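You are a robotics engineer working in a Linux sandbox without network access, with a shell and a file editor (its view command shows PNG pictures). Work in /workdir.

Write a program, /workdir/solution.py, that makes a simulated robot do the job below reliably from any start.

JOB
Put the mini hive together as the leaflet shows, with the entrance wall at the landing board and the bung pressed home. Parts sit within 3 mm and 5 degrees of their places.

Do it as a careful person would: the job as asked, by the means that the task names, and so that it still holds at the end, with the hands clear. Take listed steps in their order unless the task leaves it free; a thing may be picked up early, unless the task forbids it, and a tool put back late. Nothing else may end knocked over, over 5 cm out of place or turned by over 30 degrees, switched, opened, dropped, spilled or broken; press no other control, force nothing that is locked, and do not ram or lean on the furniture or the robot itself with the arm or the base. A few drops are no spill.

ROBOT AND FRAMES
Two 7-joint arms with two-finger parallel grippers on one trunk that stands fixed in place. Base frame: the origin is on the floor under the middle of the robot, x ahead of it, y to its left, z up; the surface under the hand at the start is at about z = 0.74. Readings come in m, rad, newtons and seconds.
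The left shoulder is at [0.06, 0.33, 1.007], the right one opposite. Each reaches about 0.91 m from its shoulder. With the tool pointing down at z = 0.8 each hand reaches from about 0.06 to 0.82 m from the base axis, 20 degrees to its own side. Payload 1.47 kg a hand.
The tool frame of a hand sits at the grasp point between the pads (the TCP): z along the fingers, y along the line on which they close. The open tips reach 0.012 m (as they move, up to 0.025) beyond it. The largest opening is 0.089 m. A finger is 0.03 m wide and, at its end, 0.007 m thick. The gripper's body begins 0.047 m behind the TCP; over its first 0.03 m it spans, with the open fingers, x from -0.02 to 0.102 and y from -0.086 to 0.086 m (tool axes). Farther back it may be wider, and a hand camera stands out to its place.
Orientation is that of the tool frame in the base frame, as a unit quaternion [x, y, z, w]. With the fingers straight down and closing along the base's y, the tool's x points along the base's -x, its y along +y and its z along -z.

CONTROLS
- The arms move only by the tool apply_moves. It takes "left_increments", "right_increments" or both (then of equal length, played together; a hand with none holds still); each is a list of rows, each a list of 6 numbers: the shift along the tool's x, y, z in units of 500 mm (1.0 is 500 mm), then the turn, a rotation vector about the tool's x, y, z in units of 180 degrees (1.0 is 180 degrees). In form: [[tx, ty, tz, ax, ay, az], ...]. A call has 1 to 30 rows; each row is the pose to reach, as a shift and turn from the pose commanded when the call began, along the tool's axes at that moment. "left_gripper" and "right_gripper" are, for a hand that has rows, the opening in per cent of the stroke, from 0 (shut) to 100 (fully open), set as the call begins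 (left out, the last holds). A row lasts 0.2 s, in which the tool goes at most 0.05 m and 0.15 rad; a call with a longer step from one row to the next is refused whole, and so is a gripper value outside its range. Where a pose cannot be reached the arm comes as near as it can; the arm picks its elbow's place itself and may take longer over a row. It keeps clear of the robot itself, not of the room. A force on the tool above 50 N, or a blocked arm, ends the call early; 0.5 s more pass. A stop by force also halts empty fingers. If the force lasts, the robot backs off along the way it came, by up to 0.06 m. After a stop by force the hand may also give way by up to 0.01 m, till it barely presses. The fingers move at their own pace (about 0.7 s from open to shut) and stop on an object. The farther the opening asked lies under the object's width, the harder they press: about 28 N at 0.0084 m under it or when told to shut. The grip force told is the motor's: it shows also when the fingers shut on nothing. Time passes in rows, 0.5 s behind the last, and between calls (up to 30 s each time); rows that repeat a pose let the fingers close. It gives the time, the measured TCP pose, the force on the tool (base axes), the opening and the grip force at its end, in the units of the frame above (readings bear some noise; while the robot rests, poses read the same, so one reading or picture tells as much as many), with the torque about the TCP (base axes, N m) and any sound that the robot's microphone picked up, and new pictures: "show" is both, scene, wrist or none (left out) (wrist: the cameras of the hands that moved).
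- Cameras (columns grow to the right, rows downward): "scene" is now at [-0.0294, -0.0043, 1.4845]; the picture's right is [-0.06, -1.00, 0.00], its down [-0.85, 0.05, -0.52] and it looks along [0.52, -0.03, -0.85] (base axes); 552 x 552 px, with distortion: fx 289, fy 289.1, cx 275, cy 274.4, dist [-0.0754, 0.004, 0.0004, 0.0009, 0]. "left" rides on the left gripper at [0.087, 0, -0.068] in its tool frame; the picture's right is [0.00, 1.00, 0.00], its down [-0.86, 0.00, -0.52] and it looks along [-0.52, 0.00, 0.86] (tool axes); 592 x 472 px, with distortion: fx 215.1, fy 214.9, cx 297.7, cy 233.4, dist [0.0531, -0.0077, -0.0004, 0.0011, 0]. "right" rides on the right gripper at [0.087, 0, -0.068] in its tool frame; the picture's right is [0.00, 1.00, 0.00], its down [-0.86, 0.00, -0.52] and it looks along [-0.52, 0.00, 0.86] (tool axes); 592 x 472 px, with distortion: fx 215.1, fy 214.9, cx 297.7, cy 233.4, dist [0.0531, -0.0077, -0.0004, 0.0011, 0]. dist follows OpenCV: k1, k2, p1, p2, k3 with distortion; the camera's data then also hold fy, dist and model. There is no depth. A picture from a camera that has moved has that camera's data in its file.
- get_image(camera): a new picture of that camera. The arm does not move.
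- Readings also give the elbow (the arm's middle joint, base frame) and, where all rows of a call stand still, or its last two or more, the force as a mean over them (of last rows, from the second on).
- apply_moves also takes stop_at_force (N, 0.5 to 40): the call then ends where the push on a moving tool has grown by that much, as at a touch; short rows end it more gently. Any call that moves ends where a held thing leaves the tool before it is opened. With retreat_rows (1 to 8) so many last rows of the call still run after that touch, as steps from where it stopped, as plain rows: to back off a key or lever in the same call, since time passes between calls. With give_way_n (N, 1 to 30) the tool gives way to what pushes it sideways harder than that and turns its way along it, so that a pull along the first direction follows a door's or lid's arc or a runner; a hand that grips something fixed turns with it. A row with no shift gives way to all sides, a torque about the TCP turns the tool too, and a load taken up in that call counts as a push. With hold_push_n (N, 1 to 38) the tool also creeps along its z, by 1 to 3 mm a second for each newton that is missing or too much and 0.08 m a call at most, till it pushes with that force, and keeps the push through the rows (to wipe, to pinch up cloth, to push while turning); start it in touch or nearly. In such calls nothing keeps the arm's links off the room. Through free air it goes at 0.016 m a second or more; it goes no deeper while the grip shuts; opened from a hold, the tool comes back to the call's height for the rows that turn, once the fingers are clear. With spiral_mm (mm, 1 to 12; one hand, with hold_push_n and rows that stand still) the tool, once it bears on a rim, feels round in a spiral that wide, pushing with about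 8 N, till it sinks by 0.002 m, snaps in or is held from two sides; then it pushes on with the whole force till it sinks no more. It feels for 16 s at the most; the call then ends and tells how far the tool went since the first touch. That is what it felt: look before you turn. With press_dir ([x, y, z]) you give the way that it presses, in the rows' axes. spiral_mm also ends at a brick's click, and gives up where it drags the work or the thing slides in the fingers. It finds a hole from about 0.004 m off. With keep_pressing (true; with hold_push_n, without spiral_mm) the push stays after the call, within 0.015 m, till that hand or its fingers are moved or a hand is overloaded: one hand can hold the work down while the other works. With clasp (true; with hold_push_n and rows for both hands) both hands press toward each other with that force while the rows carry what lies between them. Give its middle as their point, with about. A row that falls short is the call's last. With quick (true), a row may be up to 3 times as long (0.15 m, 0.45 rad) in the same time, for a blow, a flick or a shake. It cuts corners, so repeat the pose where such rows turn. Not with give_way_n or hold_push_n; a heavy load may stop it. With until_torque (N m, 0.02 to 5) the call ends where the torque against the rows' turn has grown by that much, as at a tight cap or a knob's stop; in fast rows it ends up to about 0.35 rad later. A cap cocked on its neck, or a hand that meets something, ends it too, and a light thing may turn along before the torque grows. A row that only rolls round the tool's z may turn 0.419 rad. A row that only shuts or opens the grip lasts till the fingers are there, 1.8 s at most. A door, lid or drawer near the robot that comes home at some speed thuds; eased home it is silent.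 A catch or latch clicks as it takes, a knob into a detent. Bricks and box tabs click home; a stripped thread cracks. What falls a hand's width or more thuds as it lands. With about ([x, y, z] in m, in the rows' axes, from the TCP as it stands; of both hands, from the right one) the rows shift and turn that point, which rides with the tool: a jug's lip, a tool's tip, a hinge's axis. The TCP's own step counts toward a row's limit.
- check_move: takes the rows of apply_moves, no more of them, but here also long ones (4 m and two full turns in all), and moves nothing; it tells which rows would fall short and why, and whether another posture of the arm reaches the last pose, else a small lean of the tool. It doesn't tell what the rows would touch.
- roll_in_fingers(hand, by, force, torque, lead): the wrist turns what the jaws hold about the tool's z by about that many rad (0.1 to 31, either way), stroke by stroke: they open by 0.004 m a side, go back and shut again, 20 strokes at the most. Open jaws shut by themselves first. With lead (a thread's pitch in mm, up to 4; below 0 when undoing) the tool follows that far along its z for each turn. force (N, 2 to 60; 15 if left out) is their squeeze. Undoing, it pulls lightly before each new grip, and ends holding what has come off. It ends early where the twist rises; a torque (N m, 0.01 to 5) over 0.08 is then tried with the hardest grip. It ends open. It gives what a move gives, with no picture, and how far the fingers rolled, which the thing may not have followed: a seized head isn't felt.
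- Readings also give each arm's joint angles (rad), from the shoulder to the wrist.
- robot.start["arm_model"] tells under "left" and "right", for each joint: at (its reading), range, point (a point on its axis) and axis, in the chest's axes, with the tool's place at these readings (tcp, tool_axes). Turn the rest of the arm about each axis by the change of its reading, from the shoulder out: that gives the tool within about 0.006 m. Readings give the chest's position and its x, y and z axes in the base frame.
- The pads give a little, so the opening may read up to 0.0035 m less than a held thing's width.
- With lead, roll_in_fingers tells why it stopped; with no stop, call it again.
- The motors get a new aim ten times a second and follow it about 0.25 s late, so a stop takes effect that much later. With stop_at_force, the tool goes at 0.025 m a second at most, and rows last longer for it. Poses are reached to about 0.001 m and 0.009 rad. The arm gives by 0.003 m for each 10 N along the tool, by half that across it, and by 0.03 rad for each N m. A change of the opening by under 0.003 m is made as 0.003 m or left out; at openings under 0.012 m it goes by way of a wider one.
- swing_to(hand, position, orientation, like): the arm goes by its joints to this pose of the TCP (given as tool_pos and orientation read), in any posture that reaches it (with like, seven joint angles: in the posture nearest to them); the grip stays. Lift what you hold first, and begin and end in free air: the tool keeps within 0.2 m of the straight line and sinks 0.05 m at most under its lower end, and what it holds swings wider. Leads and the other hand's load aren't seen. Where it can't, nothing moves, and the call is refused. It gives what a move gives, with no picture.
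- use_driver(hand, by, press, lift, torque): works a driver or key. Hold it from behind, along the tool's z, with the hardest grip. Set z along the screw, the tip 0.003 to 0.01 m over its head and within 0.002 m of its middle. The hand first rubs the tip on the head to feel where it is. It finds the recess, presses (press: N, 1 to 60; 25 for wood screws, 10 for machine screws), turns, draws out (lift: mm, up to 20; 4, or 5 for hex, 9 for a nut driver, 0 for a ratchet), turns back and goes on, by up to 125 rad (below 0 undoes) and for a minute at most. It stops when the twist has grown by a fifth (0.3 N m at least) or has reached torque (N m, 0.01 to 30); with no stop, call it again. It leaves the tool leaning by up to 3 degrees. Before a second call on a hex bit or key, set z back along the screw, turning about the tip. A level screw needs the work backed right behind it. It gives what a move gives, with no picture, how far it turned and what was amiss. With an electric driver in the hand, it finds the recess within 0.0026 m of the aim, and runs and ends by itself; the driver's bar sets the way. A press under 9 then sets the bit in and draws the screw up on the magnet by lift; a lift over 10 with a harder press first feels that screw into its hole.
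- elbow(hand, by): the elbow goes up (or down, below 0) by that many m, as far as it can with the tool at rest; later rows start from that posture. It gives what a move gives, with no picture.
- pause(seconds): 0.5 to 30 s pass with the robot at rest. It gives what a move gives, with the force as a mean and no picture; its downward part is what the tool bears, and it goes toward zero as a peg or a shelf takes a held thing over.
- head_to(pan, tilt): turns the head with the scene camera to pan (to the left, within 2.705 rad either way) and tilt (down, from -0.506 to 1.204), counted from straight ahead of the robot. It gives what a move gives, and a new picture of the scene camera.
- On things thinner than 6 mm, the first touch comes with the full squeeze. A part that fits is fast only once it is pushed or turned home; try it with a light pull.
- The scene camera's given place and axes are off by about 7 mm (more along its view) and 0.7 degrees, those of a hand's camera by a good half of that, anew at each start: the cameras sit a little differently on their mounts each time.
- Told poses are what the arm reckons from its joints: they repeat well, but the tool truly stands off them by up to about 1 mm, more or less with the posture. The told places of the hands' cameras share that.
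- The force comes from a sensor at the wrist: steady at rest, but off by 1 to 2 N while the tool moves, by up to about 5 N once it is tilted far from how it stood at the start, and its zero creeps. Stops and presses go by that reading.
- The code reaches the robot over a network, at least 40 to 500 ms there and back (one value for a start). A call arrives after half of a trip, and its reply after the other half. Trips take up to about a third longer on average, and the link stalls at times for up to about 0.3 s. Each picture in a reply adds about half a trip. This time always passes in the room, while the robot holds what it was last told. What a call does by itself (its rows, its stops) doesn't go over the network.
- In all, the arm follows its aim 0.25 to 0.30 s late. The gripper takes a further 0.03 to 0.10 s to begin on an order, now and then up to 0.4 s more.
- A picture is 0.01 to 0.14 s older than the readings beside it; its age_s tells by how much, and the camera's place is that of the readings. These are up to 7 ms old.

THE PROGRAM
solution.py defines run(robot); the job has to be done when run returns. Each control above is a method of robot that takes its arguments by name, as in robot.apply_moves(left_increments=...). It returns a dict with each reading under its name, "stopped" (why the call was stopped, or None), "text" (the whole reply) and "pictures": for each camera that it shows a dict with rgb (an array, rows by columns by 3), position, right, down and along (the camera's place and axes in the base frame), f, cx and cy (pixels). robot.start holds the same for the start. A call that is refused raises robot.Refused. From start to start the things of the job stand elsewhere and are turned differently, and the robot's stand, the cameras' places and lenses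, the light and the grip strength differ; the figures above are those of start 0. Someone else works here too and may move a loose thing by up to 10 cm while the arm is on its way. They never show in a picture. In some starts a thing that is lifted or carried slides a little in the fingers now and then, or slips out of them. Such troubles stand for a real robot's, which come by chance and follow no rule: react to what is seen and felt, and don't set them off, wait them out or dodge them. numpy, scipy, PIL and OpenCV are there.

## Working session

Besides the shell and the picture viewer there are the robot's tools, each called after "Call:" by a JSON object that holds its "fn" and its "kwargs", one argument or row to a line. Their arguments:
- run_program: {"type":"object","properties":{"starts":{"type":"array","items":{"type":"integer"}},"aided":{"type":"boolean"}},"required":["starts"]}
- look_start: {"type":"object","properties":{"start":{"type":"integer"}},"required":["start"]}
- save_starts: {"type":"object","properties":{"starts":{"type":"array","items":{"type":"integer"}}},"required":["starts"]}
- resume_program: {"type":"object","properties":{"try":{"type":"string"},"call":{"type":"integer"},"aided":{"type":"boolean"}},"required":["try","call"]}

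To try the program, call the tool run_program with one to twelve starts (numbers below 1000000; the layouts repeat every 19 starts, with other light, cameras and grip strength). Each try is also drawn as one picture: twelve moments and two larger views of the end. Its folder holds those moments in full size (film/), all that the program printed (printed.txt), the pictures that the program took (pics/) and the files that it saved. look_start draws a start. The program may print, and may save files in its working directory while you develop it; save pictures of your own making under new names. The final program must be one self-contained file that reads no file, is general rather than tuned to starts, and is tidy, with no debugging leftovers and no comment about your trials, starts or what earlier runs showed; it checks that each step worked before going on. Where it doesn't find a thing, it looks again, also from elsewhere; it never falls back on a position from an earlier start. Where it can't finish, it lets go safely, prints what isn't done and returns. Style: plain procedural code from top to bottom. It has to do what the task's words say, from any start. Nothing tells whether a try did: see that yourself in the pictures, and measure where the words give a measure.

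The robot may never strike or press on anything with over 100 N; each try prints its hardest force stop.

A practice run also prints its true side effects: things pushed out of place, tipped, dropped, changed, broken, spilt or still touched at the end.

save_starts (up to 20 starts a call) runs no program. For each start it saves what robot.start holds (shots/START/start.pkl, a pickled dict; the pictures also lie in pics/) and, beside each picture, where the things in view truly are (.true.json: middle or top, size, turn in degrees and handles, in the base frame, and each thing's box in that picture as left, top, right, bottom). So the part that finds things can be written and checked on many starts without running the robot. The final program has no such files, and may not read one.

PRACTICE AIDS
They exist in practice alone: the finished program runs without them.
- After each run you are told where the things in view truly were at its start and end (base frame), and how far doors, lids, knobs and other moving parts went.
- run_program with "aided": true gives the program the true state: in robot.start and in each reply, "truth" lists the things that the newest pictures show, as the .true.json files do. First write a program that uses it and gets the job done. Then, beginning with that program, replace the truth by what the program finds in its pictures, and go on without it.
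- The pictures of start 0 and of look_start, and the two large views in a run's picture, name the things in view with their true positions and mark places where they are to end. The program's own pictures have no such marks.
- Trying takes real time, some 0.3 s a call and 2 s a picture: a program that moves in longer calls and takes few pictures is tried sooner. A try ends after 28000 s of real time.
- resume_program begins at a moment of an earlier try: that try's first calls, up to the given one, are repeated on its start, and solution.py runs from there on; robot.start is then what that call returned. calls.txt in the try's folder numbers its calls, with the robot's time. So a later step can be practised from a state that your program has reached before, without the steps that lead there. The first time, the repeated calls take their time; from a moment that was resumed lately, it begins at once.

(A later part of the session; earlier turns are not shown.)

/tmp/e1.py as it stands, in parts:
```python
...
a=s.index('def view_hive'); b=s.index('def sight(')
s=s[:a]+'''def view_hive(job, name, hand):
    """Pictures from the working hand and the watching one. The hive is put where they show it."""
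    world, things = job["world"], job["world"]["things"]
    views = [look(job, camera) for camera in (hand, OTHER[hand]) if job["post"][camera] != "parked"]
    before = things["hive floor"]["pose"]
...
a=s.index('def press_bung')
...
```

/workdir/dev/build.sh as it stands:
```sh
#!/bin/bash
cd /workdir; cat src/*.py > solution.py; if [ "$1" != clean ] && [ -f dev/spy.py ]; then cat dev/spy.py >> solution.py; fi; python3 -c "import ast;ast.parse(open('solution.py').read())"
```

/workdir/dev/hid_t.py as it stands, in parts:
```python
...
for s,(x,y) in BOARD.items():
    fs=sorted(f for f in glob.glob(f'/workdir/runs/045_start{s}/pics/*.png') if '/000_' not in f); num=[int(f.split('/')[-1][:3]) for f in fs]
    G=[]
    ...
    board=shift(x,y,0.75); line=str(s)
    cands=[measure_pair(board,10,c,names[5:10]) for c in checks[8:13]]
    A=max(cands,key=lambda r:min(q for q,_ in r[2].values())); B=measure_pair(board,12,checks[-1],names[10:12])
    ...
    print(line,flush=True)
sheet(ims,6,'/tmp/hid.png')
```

View /tmp/a.png

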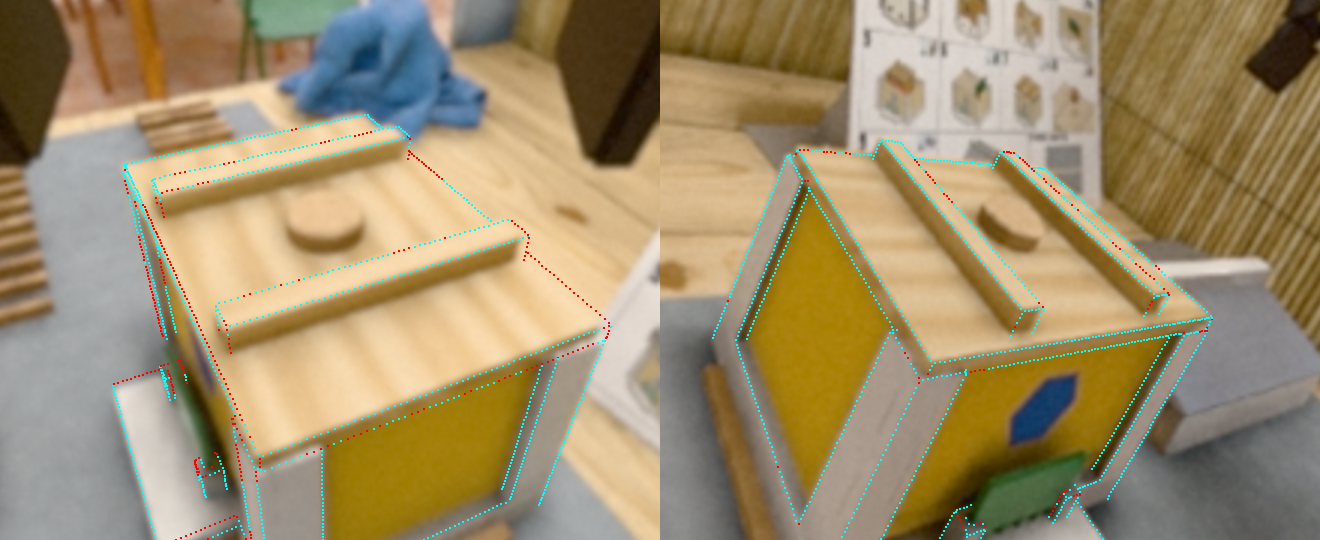

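Call:
{"fn": "run_program", "kwargs": {
  "starts": [155,156,157,158,159,160,161,162,163,164,165,166]
}}

```text
start 155: the program ran to its end; ended at 726 s after 419 calls; force stops 0; side effects: none; picture: runs/046_start155/film.png
truly, at the start (base frame, m): entrance wall middle [0.474, 0.035, 0.802], turned -90.0 degrees; short wall middle [0.51, 0.213, 0.802], turned -90.0 degrees; plain long wall middle [0.546, 0.035, 0.802], turned 90.0 degrees; short wall middle [0.51, 0.161, 0.802], turned -90.0 degrees; wax frame middle [0.325, 0.205, 0.797], turned -90.0 degrees; wax frame middle [0.325, 0.149, 0.797], turned -90.0 degrees; wax frame middle [0.325, 0.093, 0.797], turned -90.0 degrees; wax frame middle [0.325, 0.037, 0.797], turned -90.0 degrees; frame feeder middle [0.325, -0.019, 0.797], turned -90.0 degrees; entrance gate middle [0.295, -0.16, 0.77], turned -90.0 degrees; crown board middle [0.323, -0.49, 0.761], turned -90.0 degrees; hive roof middle [0.51, -0.49, 0.791], turned -90.0 degrees; cork bung middle [0.331, -0.301, 0.759], turned -108.0 degrees; hive floor middle [0.471, -0.2, 0.813], turned -90.0 degrees; mini hive work board middle [0.42, -0.2, 0.753], turned -90.0 degrees; mini hive leaflet middle [0.774, -0.431, 0.873], turned -97.0 degrees
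truly, at the end (base frame, m): entrance wall middle [0.433, -0.2, 0.824], turned -90.0 degrees; short wall middle [0.491, -0.109, 0.824], turned -90.0 degrees; short wall middle [0.49, -0.292, 0.824], turned -90.0 degrees; entrance gate middle [0.412, -0.201, 0.792], turned -90.0 degrees; hive roof middle [0.491, -0.2, 0.906], turned -90.0 degrees
The hive is built.

start 156: the program ran to its end; ended at 792 s after 477 calls; force stops 0; side effects: none; picture: runs/046_start156/film.png
truly, at the start (base frame, m): entrance wall middle [0.624, 0.085, 0.802], turned -90.0 degrees; short wall middle [0.66, 0.263, 0.802], turned -90.0 degrees; plain long wall middle [0.696, 0.085, 0.802], turned 90.0 degrees; short wall middle [0.66, 0.211, 0.802], turned -90.0 degrees; wax frame middle [0.475, 0.255, 0.797], turned -90.0 degrees; wax frame middle [0.475, 0.199, 0.797], turned -90.0 degrees; wax frame middle [0.475, 0.143, 0.797], turned -90.0 degrees; wax frame middle [0.475, 0.087, 0.797], turned -90.0 degrees; frame feeder middle [0.475, 0.031, 0.797], turned -90.0 degrees; entrance gate middle [0.445, -0.11, 0.77], turned -90.0 degrees; crown board middle [0.473, -0.44, 0.761], turned -90.0 degrees; hive roof middle [0.66, -0.44, 0.791], turned -90.0 degrees; cork bung middle [0.475, -0.246, 0.759], turned -152.0 degrees; mini hive work board middle [0.57, -0.15, 0.753], turned -90.0 degrees; hive floor middle [0.621, -0.15, 0.813], turned -90.0 degrees
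truly, at the end (base frame, m): entrance wall middle [0.583, -0.148, 0.824], turned -90.0 degrees; short wall middle [0.641, -0.057, 0.824], turned -90.0 degrees; short wall middle [0.64, -0.241, 0.824], turned -90.0 degrees; entrance gate middle [0.561, -0.149, 0.792], turned -90.0 degrees; hive roof middle [0.64, -0.15, 0.906], turned -90.0 degrees
The hive is built.

start 157: the program ran to its end; ended at 770 s after 489 calls; force stops 0; side effects: none; picture: runs/046_start157/film.png
truly, at the start (base frame, m): entrance wall middle [0.624, 0.135, 0.802], turned -90.0 degrees; short wall middle [0.66, 0.313, 0.802], turned -90.0 degrees; plain long wall middle [0.696, 0.135, 0.802], turned 90.0 degrees; short wall middle [0.66, 0.261, 0.802], turned -90.0 degrees; wax frame middle [0.475, 0.305, 0.797], turned -90.0 degrees; wax frame middle [0.475, 0.249, 0.797], turned -90.0 degrees; wax frame middle [0.475, 0.193, 0.797], turned -90.0 degrees; wax frame middle [0.475, 0.137, 0.797], turned -90.0 degrees; frame feeder middle [0.475, 0.081, 0.797], turned -90.0 degrees; entrance gate middle [0.445, -0.06, 0.77], turned -90.0 degrees; crown board middle [0.473, -0.39, 0.761], turned -90.0 degrees; hive roof middle [0.66, -0.39, 0.791], turned -90.0 degrees; cork bung middle [0.399, -0.201, 0.759], turned -39.0 degrees; mini hive work board middle [0.57, -0.1, 0.753], turned -90.0 degrees; hive floor middle [0.621, -0.1, 0.813], turned -90.0 degrees
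truly, at the end (base frame, m): entrance wall middle [0.582, -0.099, 0.824], turned -90.0 degrees; short wall middle [0.64, -0.008, 0.824], turned -90.0 degrees; short wall middle [0.64, -0.192, 0.824], turned -90.0 degrees; entrance gate middle [0.56, -0.1, 0.792], turned -90.0 degrees; hive roof middle [0.639, -0.099, 0.906], turned -90.0 degrees
Starting over: the left hand was stopped in row 5 (left hand): the held thing left the tool; the commanded pose is now the measured one.
Starting over: the right hand was stopped in row 1 (right hand): the held thing left the tool; the commanded pose is now the measured one.
The hive is built.

start 158: the program ran to its end; ended at 786 s after 463 calls; force stops 0; side effects: none; picture: runs/046_start158/film.png
truly, at the start (base frame, m): entrance wall middle [0.474, 0.035, 0.802], turned -90.0 degrees; short wall middle [0.51, 0.213, 0.802], turned -90.0 degrees; plain long wall middle [0.546, 0.035, 0.802], turned 90.0 degrees; short wall middle [0.51, 0.161, 0.802], turned -90.0 degrees; wax frame middle [0.325, 0.205, 0.797], turned -90.0 degrees; wax frame middle [0.325, 0.149, 0.797], turned -90.0 degrees; wax frame middle [0.325, 0.093, 0.797], turned -90.0 degrees; wax frame middle [0.325, 0.037, 0.797], turned -90.0 degrees; frame feeder middle [0.325, -0.019, 0.797], turned -90.0 degrees; entrance gate middle [0.295, -0.16, 0.77], turned -90.0 degrees; crown board middle [0.334, -0.525, 0.761], turned 90.0 degrees; hive roof middle [0.51, -0.49, 0.791], turned -90.0 degrees; cork bung middle [0.288, -0.343, 0.759], turned 55.0 degrees; hive floor middle [0.471, -0.2, 0.813], turned -90.0 degrees; mini hive work board middle [0.42, -0.2, 0.753], turned -90.0 degrees
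truly, at the end (base frame, m): entrance wall middle [0.433, -0.199, 0.824], turned -90.0 degrees; short wall middle [0.491, -0.108, 0.824], turned -90.0 degrees; short wall middle [0.491, -0.291, 0.824], turned -90.0 degrees; entrance gate middle [0.412, -0.2, 0.792], turned -90.0 degrees; hive roof middle [0.492, -0.201, 0.906], turned -90.0 degrees
Starting over: the crown board is not where it was.
The hive is built.

start 159: the program ran to its end; ended at 925 s after 488 calls; force stops 0; side effects: none; picture: runs/046_start159/film.png
truly, at the start (base frame, m): entrance wall middle [0.574, 0.035, 0.802], turned -90.0 degrees; short wall middle [0.61, 0.213, 0.802], turned -90.0 degrees; plain long wall middle [0.646, 0.035, 0.802], turned 90.0 degrees; short wall middle [0.61, 0.161, 0.802], turned -90.0 degrees; wax frame middle [0.425, 0.205, 0.797], turned -90.0 degrees; wax frame middle [0.425, 0.149, 0.797], turned -90.0 degrees; wax frame middle [0.425, 0.093, 0.797], turned -90.0 degrees; wax frame middle [0.425, 0.037, 0.797], turned -90.0 degrees; frame feeder middle [0.425, -0.019, 0.797], turned -90.0 degrees; entrance gate middle [0.395, -0.16, 0.77], turned -90.0 degrees; crown board middle [0.423, -0.49, 0.761], turned -90.0 degrees; hive roof middle [0.61, -0.49, 0.791], turned -90.0 degrees; cork bung middle [0.322, -0.264, 0.749], turned -20.0 degrees; mini hive work board middle [0.52, -0.2, 0.753], turned -90.0 degrees; hive floor middle [0.571, -0.2, 0.813], turned -90.0 degrees
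truly, at the end (base frame, m): entrance wall middle [0.532, -0.2, 0.824], turned -90.0 degrees; short wall middle [0.591, -0.108, 0.824], turned -90.0 degrees; short wall middle [0.59, -0.292, 0.824], turned -90.0 degrees; entrance gate middle [0.511, -0.201, 0.792], turned -90.0 degrees; hive roof middle [0.591, -0.2, 0.906], turned -90.0 degrees
The hive is built.

start 160: the program ran to its end; ended at 650 s after 462 calls; force stops 0; side effects: none; picture: runs/046_start160/film.png
truly, at the start (base frame, m): entrance wall middle [0.524, 0.085, 0.802], turned -90.0 degrees; short wall middle [0.56, 0.263, 0.802], turned -90.0 degrees; plain long wall middle [0.596, 0.085, 0.802], turned 90.0 degrees; short wall middle [0.56, 0.211, 0.802], turned -90.0 degrees; wax frame middle [0.375, 0.255, 0.797], turned -90.0 degrees; wax frame middle [0.375, 0.199, 0.797], turned -90.0 degrees; wax frame middle [0.375, 0.143, 0.797], turned -90.0 degrees; wax frame middle [0.375, 0.087, 0.797], turned -90.0 degrees; frame feeder middle [0.375, 0.031, 0.797], turned -90.0 degrees; entrance gate middle [0.345, -0.11, 0.77], turned -90.0 degrees; crown board middle [0.373, -0.44, 0.761], turned -90.0 degrees; hive roof middle [0.56, -0.44, 0.791], turned -90.0 degrees; cork bung middle [0.39, -0.283, 0.759], turned -47.0 degrees; hive floor middle [0.521, -0.15, 0.813], turned -90.0 degrees; mini hive work board middle [0.47, -0.15, 0.753], turned -90.0 degrees; mini hive leaflet middle [0.791, -0.313, 0.873], turned -92.0 degrees
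truly, at the end (base frame, m): entrance wall middle [0.483, -0.149, 0.824], turned -90.0 degrees; short wall middle [0.541, -0.058, 0.824], turned -90.0 degrees; entrance gate middle [0.462, -0.15, 0.792], turned -90.0 degrees; hive roof middle [0.54, -0.15, 0.906], turned -90.0 degrees
The hive is built.

start 161: the program ran to its end; ended at 772 s after 456 calls; force stops 0; side effects: none; picture: runs/046_start161/film.png
truly, at the start (base frame, m): entrance wall middle [0.524, 0.035, 0.802], turned -90.0 degrees; short wall middle [0.56, 0.213, 0.802], turned -90.0 degrees; plain long wall middle [0.596, 0.035, 0.802], turned 90.0 degrees; short wall middle [0.56, 0.161, 0.802], turned -90.0 degrees; wax frame middle [0.375, 0.205, 0.797], turned -90.0 degrees; wax frame middle [0.375, 0.149, 0.797], turned -90.0 degrees; wax frame middle [0.375, 0.093, 0.797], turned -90.0 degrees; wax frame middle [0.375, 0.037, 0.797], turned -90.0 degrees; frame feeder middle [0.375, -0.019, 0.797], turned -90.0 degrees; entrance gate middle [0.345, -0.16, 0.77], turned -90.0 degrees; crown board middle [0.373, -0.49, 0.761], turned -90.0 degrees; hive roof middle [0.56, -0.49, 0.791], turned -90.0 degrees; cork bung middle [0.276, -0.277, 0.751], turned -173.0 degrees; hive floor middle [0.521, -0.2, 0.813], turned -90.0 degrees; mini hive work board middle [0.47, -0.2, 0.753], turned -90.0 degrees; little blue t-shirt middle [0.786, 0.183, 0.775], its own corners (two of the hem, then the upper outer ends) [[0.711, 0.185, 0.742], [0.777, 0.19, 0.741], [0.839, 0.092, 0.741], [0.728, 0.266, 0.741]], the middle of its top edge [0.876, 0.16, 0.742], 21% lying open
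truly, at the end (base frame, m): entrance wall middle [0.483, -0.199, 0.824], turned -90.0 degrees; short wall middle [0.541, -0.107, 0.824], turned -90.0 degrees; short wall middle [0.541, -0.291, 0.824], turned -90.0 degrees; entrance gate middle [0.461, -0.2, 0.792], turned -90.0 degrees; hive roof middle [0.54, -0.198, 0.906], turned -90.0 degrees
The hive is built.

start 162: the program ran to its end; ended at 684 s after 468 calls; force stops 0; side effects: none; picture: runs/046_start162/film.png
truly, at the start (base frame, m): entrance wall middle [0.624, 0.035, 0.802], turned -90.0 degrees; short wall middle [0.66, 0.213, 0.802], turned -90.0 degrees; plain long wall middle [0.696, 0.035, 0.802], turned 90.0 degrees; short wall middle [0.66, 0.161, 0.802], turned -90.0 degrees; wax frame middle [0.475, 0.205, 0.797], turned -90.0 degrees; wax frame middle [0.475, 0.149, 0.797], turned -90.0 degrees; wax frame middle [0.475, 0.093, 0.797], turned -90.0 degrees; wax frame middle [0.475, 0.037, 0.797], turned -90.0 degrees; frame feeder middle [0.475, -0.019, 0.797], turned -90.0 degrees; entrance gate middle [0.445, -0.16, 0.77], turned -90.0 degrees; crown board middle [0.473, -0.49, 0.761], turned -90.0 degrees; hive roof middle [0.66, -0.49, 0.791], turned -90.0 degrees; cork bung middle [0.377, -0.304, 0.754], turned -169.0 degrees; hive floor middle [0.621, -0.2, 0.813], turned -90.0 degrees; mini hive work board middle [0.57, -0.2, 0.753], turned -90.0 degrees
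truly, at the end (base frame, m): entrance wall middle [0.583, -0.198, 0.824], turned -90.0 degrees; short wall middle [0.64, -0.107, 0.824], turned -90.0 degrees; short wall middle [0.64, -0.291, 0.824], turned -90.0 degrees; entrance gate middle [0.561, -0.2, 0.792], turned -90.0 degrees; hive roof middle [0.64, -0.199, 0.906], turned -90.0 degrees
The hive is built.

start 163: the program ran to its end; ended at 761 s after 443 calls; force stops 0; side effects: none; picture: runs/046_start163/film.png
truly, at the start (base frame, m): entrance wall middle [0.574, 0.135, 0.802], turned -90.0 degrees; short wall middle [0.61, 0.313, 0.802], turned -90.0 degrees; plain long wall middle [0.646, 0.135, 0.802], turned 90.0 degrees; short wall middle [0.61, 0.261, 0.802], turned -90.0 degrees; wax frame middle [0.425, 0.305, 0.797], turned -90.0 degrees; wax frame middle [0.425, 0.249, 0.797], turned -90.0 degrees; wax frame middle [0.425, 0.193, 0.797], turned -90.0 degrees; wax frame middle [0.425, 0.137, 0.797], turned -90.0 degrees; frame feeder middle [0.425, 0.081, 0.797], turned -90.0 degrees; entrance gate middle [0.395, -0.06, 0.77], turned -90.0 degrees; crown board middle [0.423, -0.39, 0.761], turned -90.0 degrees; hive roof middle [0.61, -0.39, 0.791], turned -90.0 degrees; cork bung middle [0.349, -0.241, 0.759], turned -46.0 degrees; mini hive work board middle [0.52, -0.1, 0.753], turned -90.0 degrees; hive floor middle [0.571, -0.1, 0.813], turned -90.0 degrees
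truly, at the end (base frame, m): entrance wall middle [0.533, -0.099, 0.824], turned -90.0 degrees; short wall middle [0.591, -0.007, 0.824], turned -90.0 degrees; short wall middle [0.592, -0.191, 0.824], turned -90.0 degrees; entrance gate middle [0.512, -0.099, 0.792], turned -90.0 degrees; hive roof middle [0.59, -0.1, 0.906], turned -90.0 degrees
The hive is built.

start 164: the program ran to its end; ended at 730 s after 503 calls; force stops 0; side effects: none; picture: runs/046_start164/film.png
truly, at the start (base frame, m): entrance wall middle [0.524, 0.035, 0.802], turned -90.0 degrees; short wall middle [0.56, 0.213, 0.802], turned -90.0 degrees; plain long wall middle [0.596, 0.035, 0.802], turned 90.0 degrees; short wall middle [0.56, 0.161, 0.802], turned -90.0 degrees; wax frame middle [0.375, 0.205, 0.797], turned -90.0 degrees; wax frame middle [0.375, 0.149, 0.797], turned -90.0 degrees; wax frame middle [0.375, 0.093, 0.797], turned -90.0 degrees; wax frame middle [0.375, 0.037, 0.797], turned -90.0 degrees; frame feeder middle [0.375, -0.019, 0.797], turned -90.0 degrees; entrance gate middle [0.345, -0.16, 0.77], turned -90.0 degrees; crown board middle [0.335, -0.462, 0.761], turned 94.0 degrees; hive roof middle [0.56, -0.49, 0.791], turned -90.0 degrees; cork bung middle [0.383, -0.315, 0.759], turned 144.0 degrees; hive floor middle [0.521, -0.2, 0.813], turned -90.0 degrees; mini hive work board middle [0.47, -0.2, 0.753], turned -90.0 degrees; mini hive leaflet middle [0.827, -0.351, 0.873], turned -78.0 degrees
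truly, at the end (base frame, m): entrance wall middle [0.481, -0.2, 0.824], turned -90.0 degrees; short wall middle [0.54, -0.109, 0.824], turned -90.0 degrees; short wall middle [0.54, -0.292, 0.824], turned -90.0 degrees; entrance gate middle [0.46, -0.201, 0.792], turned -90.0 degrees; hive roof middle [0.539, -0.2, 0.906], turned -90.0 degrees
Starting over: the left hand was stopped in row 5 (left hand): the held thing left the tool; the commanded pose is now the measured one.
The hive is built.

start 165: the program ran to its end; ended at 702 s after 466 calls; force stops 0; side effects: none; picture: runs/046_start165/film.png
truly, at the start (base frame, m): entrance wall middle [0.474, 0.035, 0.802], turned -90.0 degrees; short wall middle [0.51, 0.213, 0.802], turned -90.0 degrees; plain long wall middle [0.546, 0.035, 0.802], turned 90.0 degrees; short wall middle [0.51, 0.161, 0.802], turned -90.0 degrees; wax frame middle [0.325, 0.205, 0.797], turned -90.0 degrees; wax frame middle [0.325, 0.149, 0.797], turned -90.0 degrees; wax frame middle [0.325, 0.093, 0.797], turned -90.0 degrees; wax frame middle [0.325, 0.037, 0.797], turned -90.0 degrees; frame feeder middle [0.325, -0.019, 0.797], turned -90.0 degrees; entrance gate middle [0.295, -0.16, 0.77], turned -90.0 degrees; crown board middle [0.323, -0.49, 0.761], turned -90.0 degrees; hive roof middle [0.51, -0.49, 0.791], turned -90.0 degrees; cork bung middle [0.25, -0.283, 0.759], turned 81.0 degrees; hive floor middle [0.471, -0.2, 0.813], turned -90.0 degrees; mini hive work board middle [0.42, -0.2, 0.753], turned -90.0 degrees; mini hive leaflet middle [0.759, -0.393, 0.873], turned -86.0 degrees
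truly, at the end (base frame, m): entrance wall middle [0.432, -0.199, 0.824], turned -90.0 degrees; short wall middle [0.49, -0.108, 0.824], turned -90.0 degrees; short wall middle [0.491, -0.291, 0.824], turned -90.0 degrees; entrance gate middle [0.411, -0.2, 0.792], turned -90.0 degrees; hive roof middle [0.492, -0.2, 0.906], turned -90.0 degrees
Starting over: the hive roof is not between the fingers.
The hive is built.

start 166: the program ran to its end; ended at 732 s after 449 calls; force stops 0; side effects: none; picture: runs/046_start166/film.png
truly, at the start (base frame, m): entrance wall middle [0.674, 0.135, 0.802], turned -90.0 degrees; short wall middle [0.71, 0.313, 0.802], turned -90.0 degrees; plain long wall middle [0.746, 0.135, 0.802], turned 90.0 degrees; short wall middle [0.71, 0.261, 0.802], turned -90.0 degrees; wax frame middle [0.525, 0.305, 0.797], turned -90.0 degrees; wax frame middle [0.525, 0.249, 0.797], turned -90.0 degrees; wax frame middle [0.525, 0.193, 0.797], turned -90.0 degrees; wax frame middle [0.525, 0.137, 0.797], turned -90.0 degrees; frame feeder middle [0.525, 0.081, 0.797], turned -90.0 degrees; entrance gate middle [0.495, -0.06, 0.77], turned -90.0 degrees; crown board middle [0.523, -0.39, 0.761], turned -90.0 degrees; hive roof middle [0.71, -0.39, 0.791], turned -90.0 degrees; cork bung middle [0.515, -0.251, 0.759], turned 162.0 degrees; mini hive work board middle [0.62, -0.1, 0.753], turned -90.0 degrees; hive floor middle [0.671, -0.1, 0.813], turned -90.0 degrees
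truly, at the end (base frame, m): entrance wall middle [0.633, -0.099, 0.824], turned -90.0 degrees; short wall middle [0.691, -0.007, 0.824], turned -90.0 degrees; short wall middle [0.689, -0.192, 0.824], turned -90.0 degrees; entrance gate middle [0.611, -0.099, 0.792], turned -90.0 degrees; hive roof middle [0.689, -0.099, 0.906], turned -90.0 degrees
The hive is built.
```

```bash
cd /workdir/dev; export OMP_NUM_THREADS=1 OPENBLAS_NUM_THREADS=1; sed -e "s/^BOARD=.*/BOARD={155:(.42,-.2),156:(.57,-.15),157:(.57,-.1),158:(.42,-.2),159:(.52,-.2),160:(.47,-.15),161:(.47,-.2),162:(.57,-.2),163:(.52,-.1),164:(.47,-.2),165:(.42,-.2),166:(.62,-.1)}/" -e "s/045_start/046_start/" -e "s#/tmp/hid.png#/tmp/a.png#" -e "s/checks\[8:13\]/checks[8:15]/" hid_t.py > hid46.py; timeout 550 python hid46.py; for s in 157 164; do echo == $s; grep -n -i "left the tool\|thud" /workdir/runs/046_start$s/calls.txt | cut -c1-250; done; head -5 /workdir/runs/046_start157/calls.txt | cut -c1-250
```

```text
155 fr[0.2, 1.4, 0.3] fr[0.3, 1.6, 0.0] fr[0.6, 1.4, 0.0] fr[0.1, -0.3, 0.2] fe[-0.4, -0.3, 0.3] bo[1.9, 0.1, -0.5] bu[-0.6, -0.5, 0.1]
156 fr[-0.2, 1.4, 0.3] fr[0.3, 1.4, 0.3] fr[-0.2, 1.3, 0.2] fr[-0.3, -0.0, 0.2] fe[0.2, -0.2, 0.2] bo[-0.1, -0.2, -0.5] bu[-0.4, -0.2, 0.2]
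157 fr[-0.6, 1.5, 0.2] fr[-0.5, 1.3, -0.0] fr[-0.2, 1.6, -0.1] fr[0.5, 1.0, -0.0] fe[1.0, 0.7, 0.2] bo[0.8, 1.1, -0.4] bu[-0.5, -0.3, 0.2]
158 fr[-1.2, -1.1, 1.1] fr[-1.0, -0.4, 0.9] fr[-0.5, 1.2, -0.1] fr[-1.1, 0.0, -0.0] fe[-0.4, -0.4, -0.2] bo[-1.2, 0.3, -0.3] bu[-0.1, -0.3, -0.3]
159 fr[0.6, 0.9, 0.2] fr[-0.3, 1.2, 0.2] fr[-0.2, 1.4, 0.1] fr[-0.6, 1.1, 0.3] fe[0.3, -0.2, 0.4] bo[0.0, -1.0, -0.2] bu[-0.9, -0.3, 0.2]
160 fr[-0.0, 1.2, 0.1] fr[0.4, 1.0, -0.0] fr[-0.3, 1.2, 0.2] fr[0.5, 0.1, 0.2] fe[0.0, -0.3, 0.4] bo[0.5, -0.2, -0.8] bu[-0.4, -0.1, 0.4]
161 fr[0.4, 1.4, -0.1] fr[-0.1, 1.3, -0.1] fr[-0.5, 1.5, -0.3] fr[0.6, 0.2, 0.0] fe[0.1, -0.1, 0.2] bo[1.6, 0.3, -0.7] bu[-0.6, -0.3, 0.3]
162 fr[-0.0, 1.5, 0.1] fr[-0.4, 0.6, 0.3] fr[-0.4, 1.6, 0.2] fr[0.8, 1.3, 0.3] fe[0.4, 0.0, 0.4] bo[1.4, -1.2, -0.2] bu[-0.8, -0.2, 0.2]
163 fr[-0.2, 1.2, 0.1] fr[-0.7, 1.4, 0.1] fr[0.3, 1.2, 0.2] fr[0.2, -0.1, 0.1] fe[-0.1, -0.2, 0.3] bo[1.3, -0.7, -0.7] bu[-0.5, -0.2, 0.2]
164 fr[-1.8, -0.7, 1.1] fr[-0.9, -1.0, 1.2] fr[-1.0, 0.3, 0.3] fr[-1.7, -0.8, 0.4] fe[-0.1, -0.5, 0.2] bo[0.1, 0.8, -0.1] bu[-0.2, -0.3, -0.2]
165 fr[0.4, 1.5, 0.2] fr[0.5, 1.5, 0.1] fr[0.1, 1.3, 0.1] fr[0.4, 0.1, 0.0] fe[-0.3, -0.1, 0.2] bo[0.7, 0.3, -0.4] bu[-0.6, -0.3, 0.2]
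166 fr[-0.2, 0.8, -0.1] fr[-0.5, 1.1, -0.0] fr[0.2, 0.9, 0.1] fr[0.1, 0.2, 0.1] fe[0.1, -0.5, 0.2] bo[0.3, -1.0, -0.2] bu[-0.8, -0.4, 0.4]
== 157
== 164
1 4.8 s apply_moves
2 6.3 s apply_moves
3 6.5 s get_image
4 9.3 s apply_moves
5 9.5 s get_image
```

View /tmp/a.png

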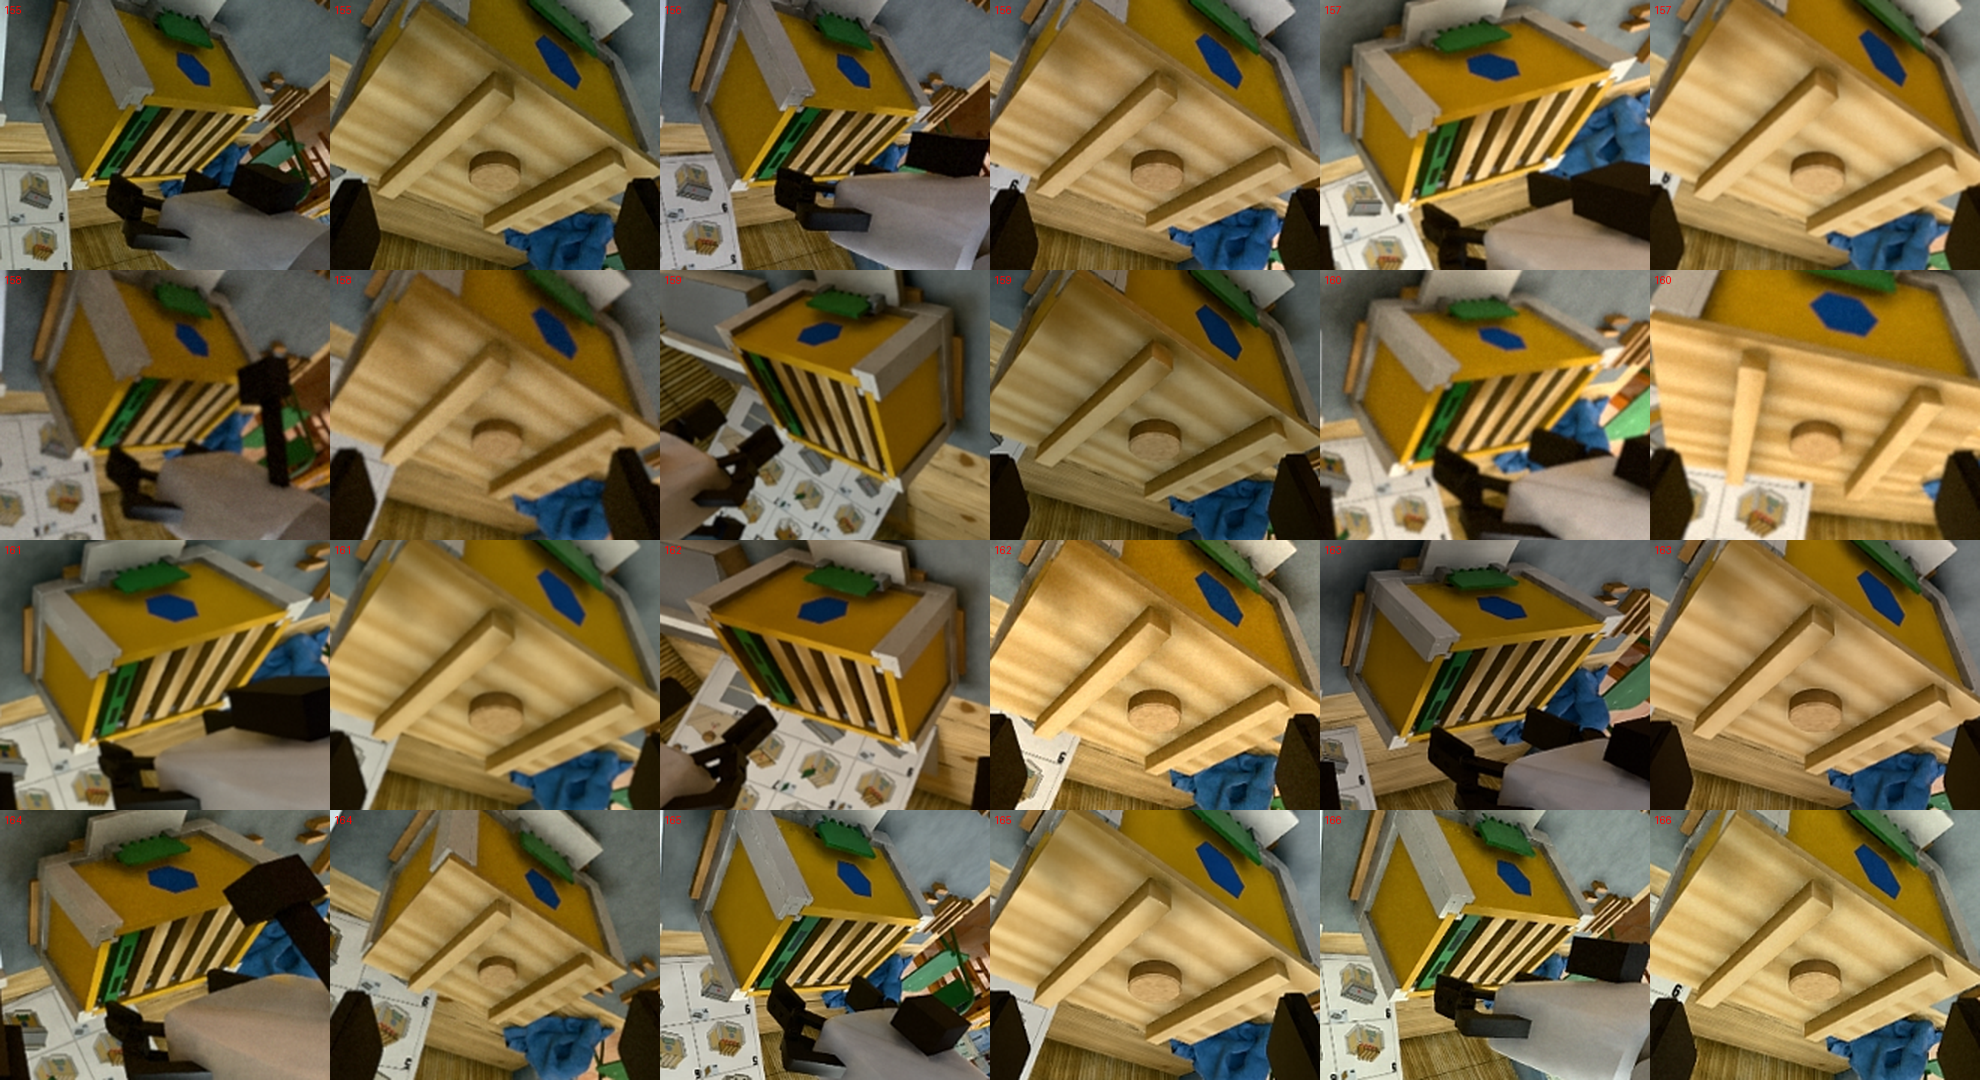

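```bash
cd /workdir; cat dev/lost.py | head -30; for s in 157 164; do echo == $s; ls runs/046_start$s runs/046_start$s/film; cat runs/046_start$s/printed.txt; grep -v "apply_moves$\|get_image$" runs/046_start$s/calls.txt | head -40 | tr '\n' ';'; echo; ls runs/046_start$s/pics/*scene.png | xargs -n1 basename | tr '\n' ' '; done
```

```text
# usage: lost.py RUN STATE_INDEX x y z [stop]   (the part was lost about there; the resumed program first looks for it)
import sys,base64,pickle,subprocess
subprocess.run(['/workdir/dev/build.sh'])
st=pickle.load(open(f'/workdir/runs/{sys.argv[1]}/state_{sys.argv[2]}.pkl','rb'))
st['lost']=[float(v) for v in sys.argv[3:6]]; st['only']=int(sys.argv[6]) if len(sys.argv)>6 else 99
s=open('/workdir/solution.py').read().replace('#STATE#','import base64 as _b\n_STATE = _pk.loads(_b.b64decode(%r))'%base64.b64encode(pickle.dumps(st)))
open('/workdir/solution.py','w').write(s)
== 157
runs/046_start157:
calls.txt
film
film.png
pics
printed.txt
solution.py

runs/046_start157/film:
00_0s.png
01_28s.png
02_77s.png
03_99s.png
04_144s.png
05_180s.png
06_251s.png
07_315s.png
08_436s.png
09_537s.png
10_699s.png
11_770s.png
Starting over: the left hand was stopped in row 5 (left hand): the held thing left the tool; the commanded pose is now the measured one.
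Starting over: the right hand was stopped in row 1 (right hand): the held thing left the tool; the commanded pose is now the measured one.
The hive is built.
69 127.2 s swing_to;71 134.2 s swing_to;73 140.2 s swing_to;180 298.4 s swing_to;211 338.0 s swing_to;452 711.1 s swing_to;454 717.1 s swing_to;
000_scene.png == 164
runs/046_start164:
calls.txt
film
film.png
pics
printed.txt
solution.py

runs/046_start164/film:
00_0s.png
01_25s.png
02_71s.png
03_98s.png
04_127s.png
05_160s.png
06_232s.png
07_289s.png
08_365s.png
09_455s.png
10_635s.png
11_730s.png
Starting over: the left hand was stopped in row 5 (left hand): the held thing left the tool; the commanded pose is now the measured one.
The hive is built.
11 21.1 s swing_to;170 250.9 s swing_to;238 344.8 s swing_to;240 350.4 s swing_to;
000_scene.png 
```

View /workdir/runs/046_start157/film.png

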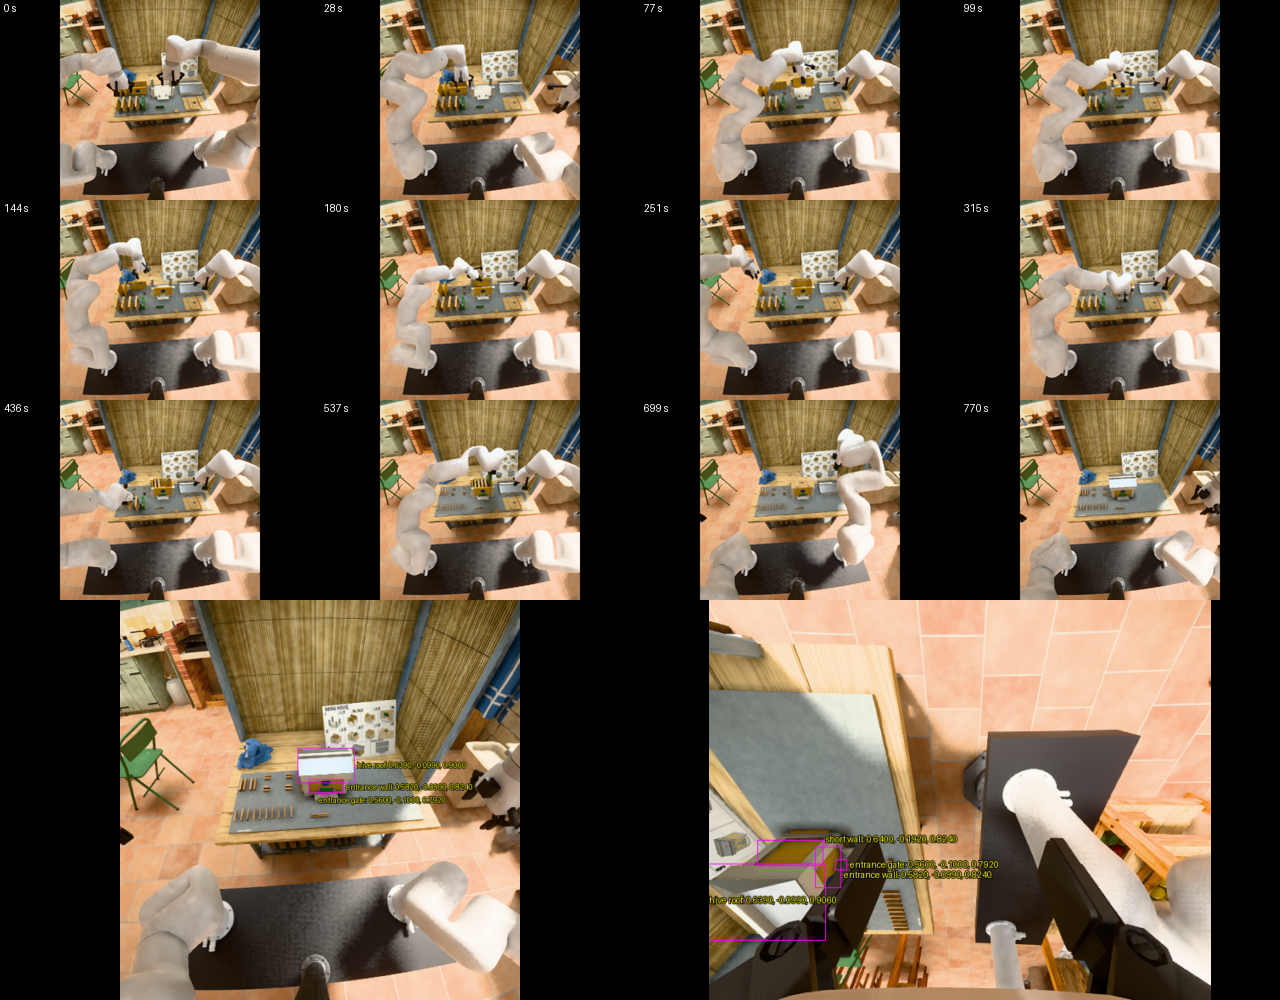

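View /workdir/runs/046_start164/film.png

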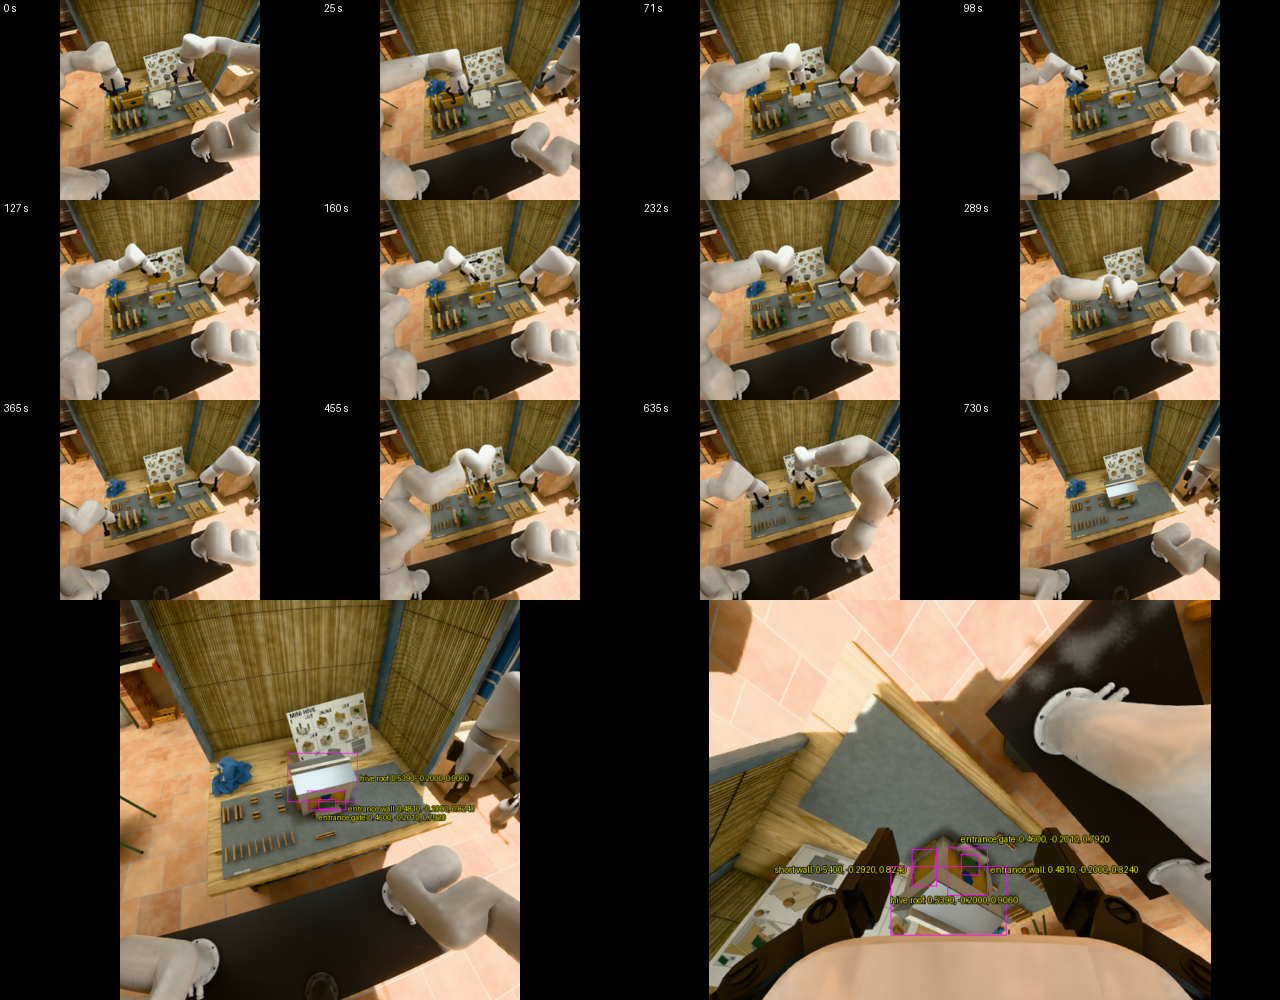

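```bash
cd /workdir/dev; export OMP_NUM_THREADS=1 OPENBLAS_NUM_THREADS=1; cat > seq.py <<'E'
import glob,json,sys
for s in sys.argv[1:]:
    d=glob.glob(f'/workdir/runs/046_start{s}')[0]
    T={int(l.split()[0]):float(l.split()[1]) for l in open(d+'/calls.txt') if l[0].isdigit()}
    fs=sorted(glob.glob(d+'/pics/*.png')); out=[]
    for f in fs:
        n,c=f.split('/')[-1][:-4].split('_'); out.append(n.lstrip('0')+c[0])
    print(s,len(fs),' '.join(out))
E
python seq.py 157 164; cat /workdir/runs/046_start157/pics/$(ls /workdir/runs/046_start157/pics | grep json | sed -n 20p) | cut -c1-500
```

```text
157 125 l r s 4r 6r 9r 11r 15l 18l 20l 23l 29l 32l 41l 42r 45l 46r 66l 67r 71l 74l 88l 91l 93l 98l 101l 110l 111r 114l 115r 129l 130r 134l 137l 146l 147r 151l 152r 171l 172r 175l 179l 186l 187r 191l 192r 209l 210r 214l 217l 224l 225r 229l 230r 241l 242r 247l 250l 259l 260r 263l 264r 272l 273r 277l 280l 289l 290r 293l 294r 302l 303r 307l 310l 319l 320r 323l 324r 341l 342r 345l 348l 356l 357r 360l 361r 373l 374r 377l 380l 387l 388r 392l 393r 402l 403r 411r 414r 421r 422l 425r 426l 435r 436l 438r 441r 450r 451l 454r 455l 477r 478l 483r 486r 500r 502r 504r 509r 512r 520r 521l 524r 525l 536r 537l
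164 130 l r s 4r 6r 9r 11r 15l 19l 21l 24l 29l 33l 42l 43r 46l 47r 67l 68r 73l 76l 85l 86r 89l 90r 104l 105r 126l 127r 131l 134l 142l 143r 147l 148r 159l 160r 164l 167l 175l 176r 179l 180r 196l 197r 200l 203l 211l 212r 215l 216r 226l 227r 235l 236r 251l 252r 256l 259l 271l 274l 276l 280l 283l 291l 292r 295l 296r 305l 306r 310l 313l 321l 322r 325l 326r 335l 336r 339l 342l 350l 351r 354l 355r 364l 365r 369l 372l 379l 380r 383l 384r 394l 395r 398l 401l 410l 411r 414l 415r 423l 424r 432r 435r 442r 443l 446r 447l 456r 457l 459r 462r 469r 470l 473r 474l 499r 500l 503r 507r 517r 518l 520r 523r 530r 531l 535r 536l 546r 547l
{"position": [0.6948, 0.1344, 1.0787], "right": [-1.0, 0.0011, -0.002], "down": [0.0015, 0.9792, -0.2027], "along": [0.0018, -0.2027, -0.9792], "f": 215.1, "cx": 297.7, "cy": 233.4, "fy": 214.9, "dist": [0.0531, -0.0077, -0.0004, 0.0011, 0], "model": "radial", "age_s": 0.129}
```

```bash
cd /workdir/dev; cat > sq2.py <<'E'
from PIL import Image, ImageDraw
import glob
L=[(157,n) for n in (71,74,88,91,93,98)]+[(157,n) for n in (483,486,500,502,504,509)]+[(164,n) for n in (256,259,271,274,276,280)]
W=Image.new('RGB',(6*320,3*255))
for i,(s,n) in enumerate(L):
    f=glob.glob(f'/workdir/runs/046_start{s}/pics/{n:03d}_*.png')[0]; im=Image.open(f).convert('RGB').rotate(180).resize((320,255),Image.LANCZOS)
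    ImageDraw.Draw(im).text((4,4),f'{s} {n}',fill=(255,0,0)); W.paste(im,((i%6)*320,(i//6)*255))
W.save('/tmp/a.png')
E
python sq2.py
```

```text
(no output)
```

View /tmp/a.png

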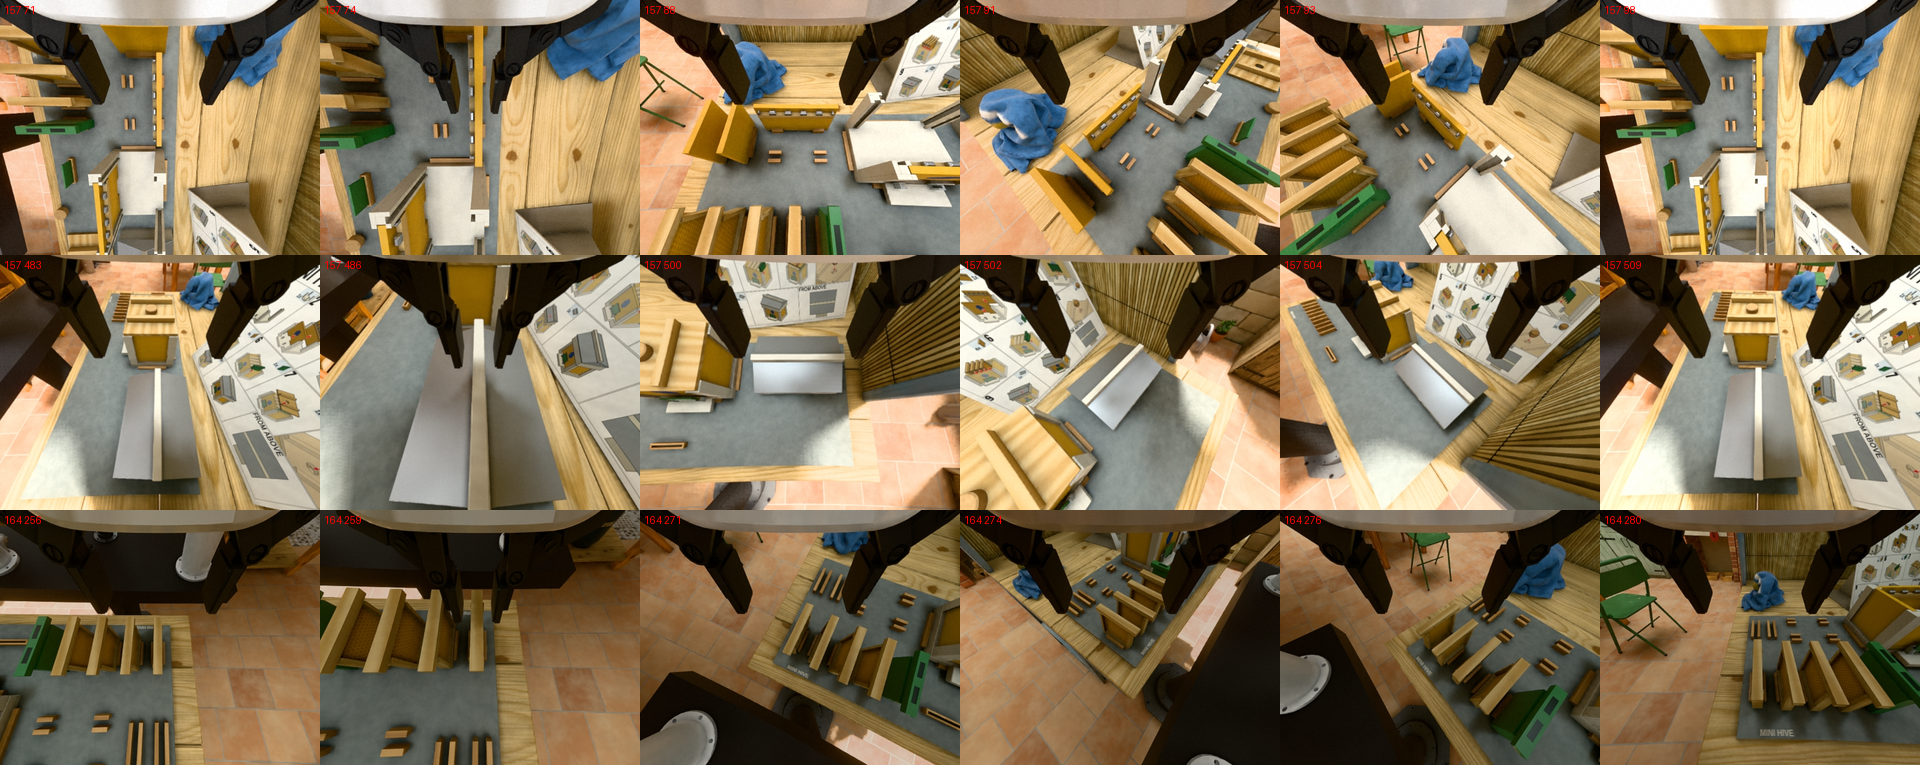

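```bash
cd /workdir; cmp solution.py runs/046_start166/solution.py && cmp solution.py runs/045_start143/solution.py && echo "same as both batches"; wc -l solution.py; grep -n -i "open(\|pickle\|np.load\|imread\|truth\|\.save\|debug\|todo\|^class " solution.py; grep -n "print(" solution.py; cat runs/04[56]_start*/printed.txt | sort | uniq -c
```

```text
same as both batches
1738 solution.py
1131:class Mishap(Exception):
1691:        print(f"Starting over: {mishap}.")
1732:        print("The hive is built.")
1734:        print(f"Stopped: {trouble}. Not put in: {', '.join(name for name in PARTS if name not in job['done'])}.")
      1 Starting over: the cork bung is not between the fingers.
      1 Starting over: the cork bung sits askew in the fingers.
      2 Starting over: the crown board is not where it was.
      1 Starting over: the hive roof is not between the fingers.
      2 Starting over: the left hand was stopped in row 5 (left hand): the held thing left the tool; the commanded pose is now the measured one.
      1 Starting over: the right hand was stopped in row 1 (right hand): the held thing left the tool; the commanded pose is now the measured one.
     24 The hive is built.
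```

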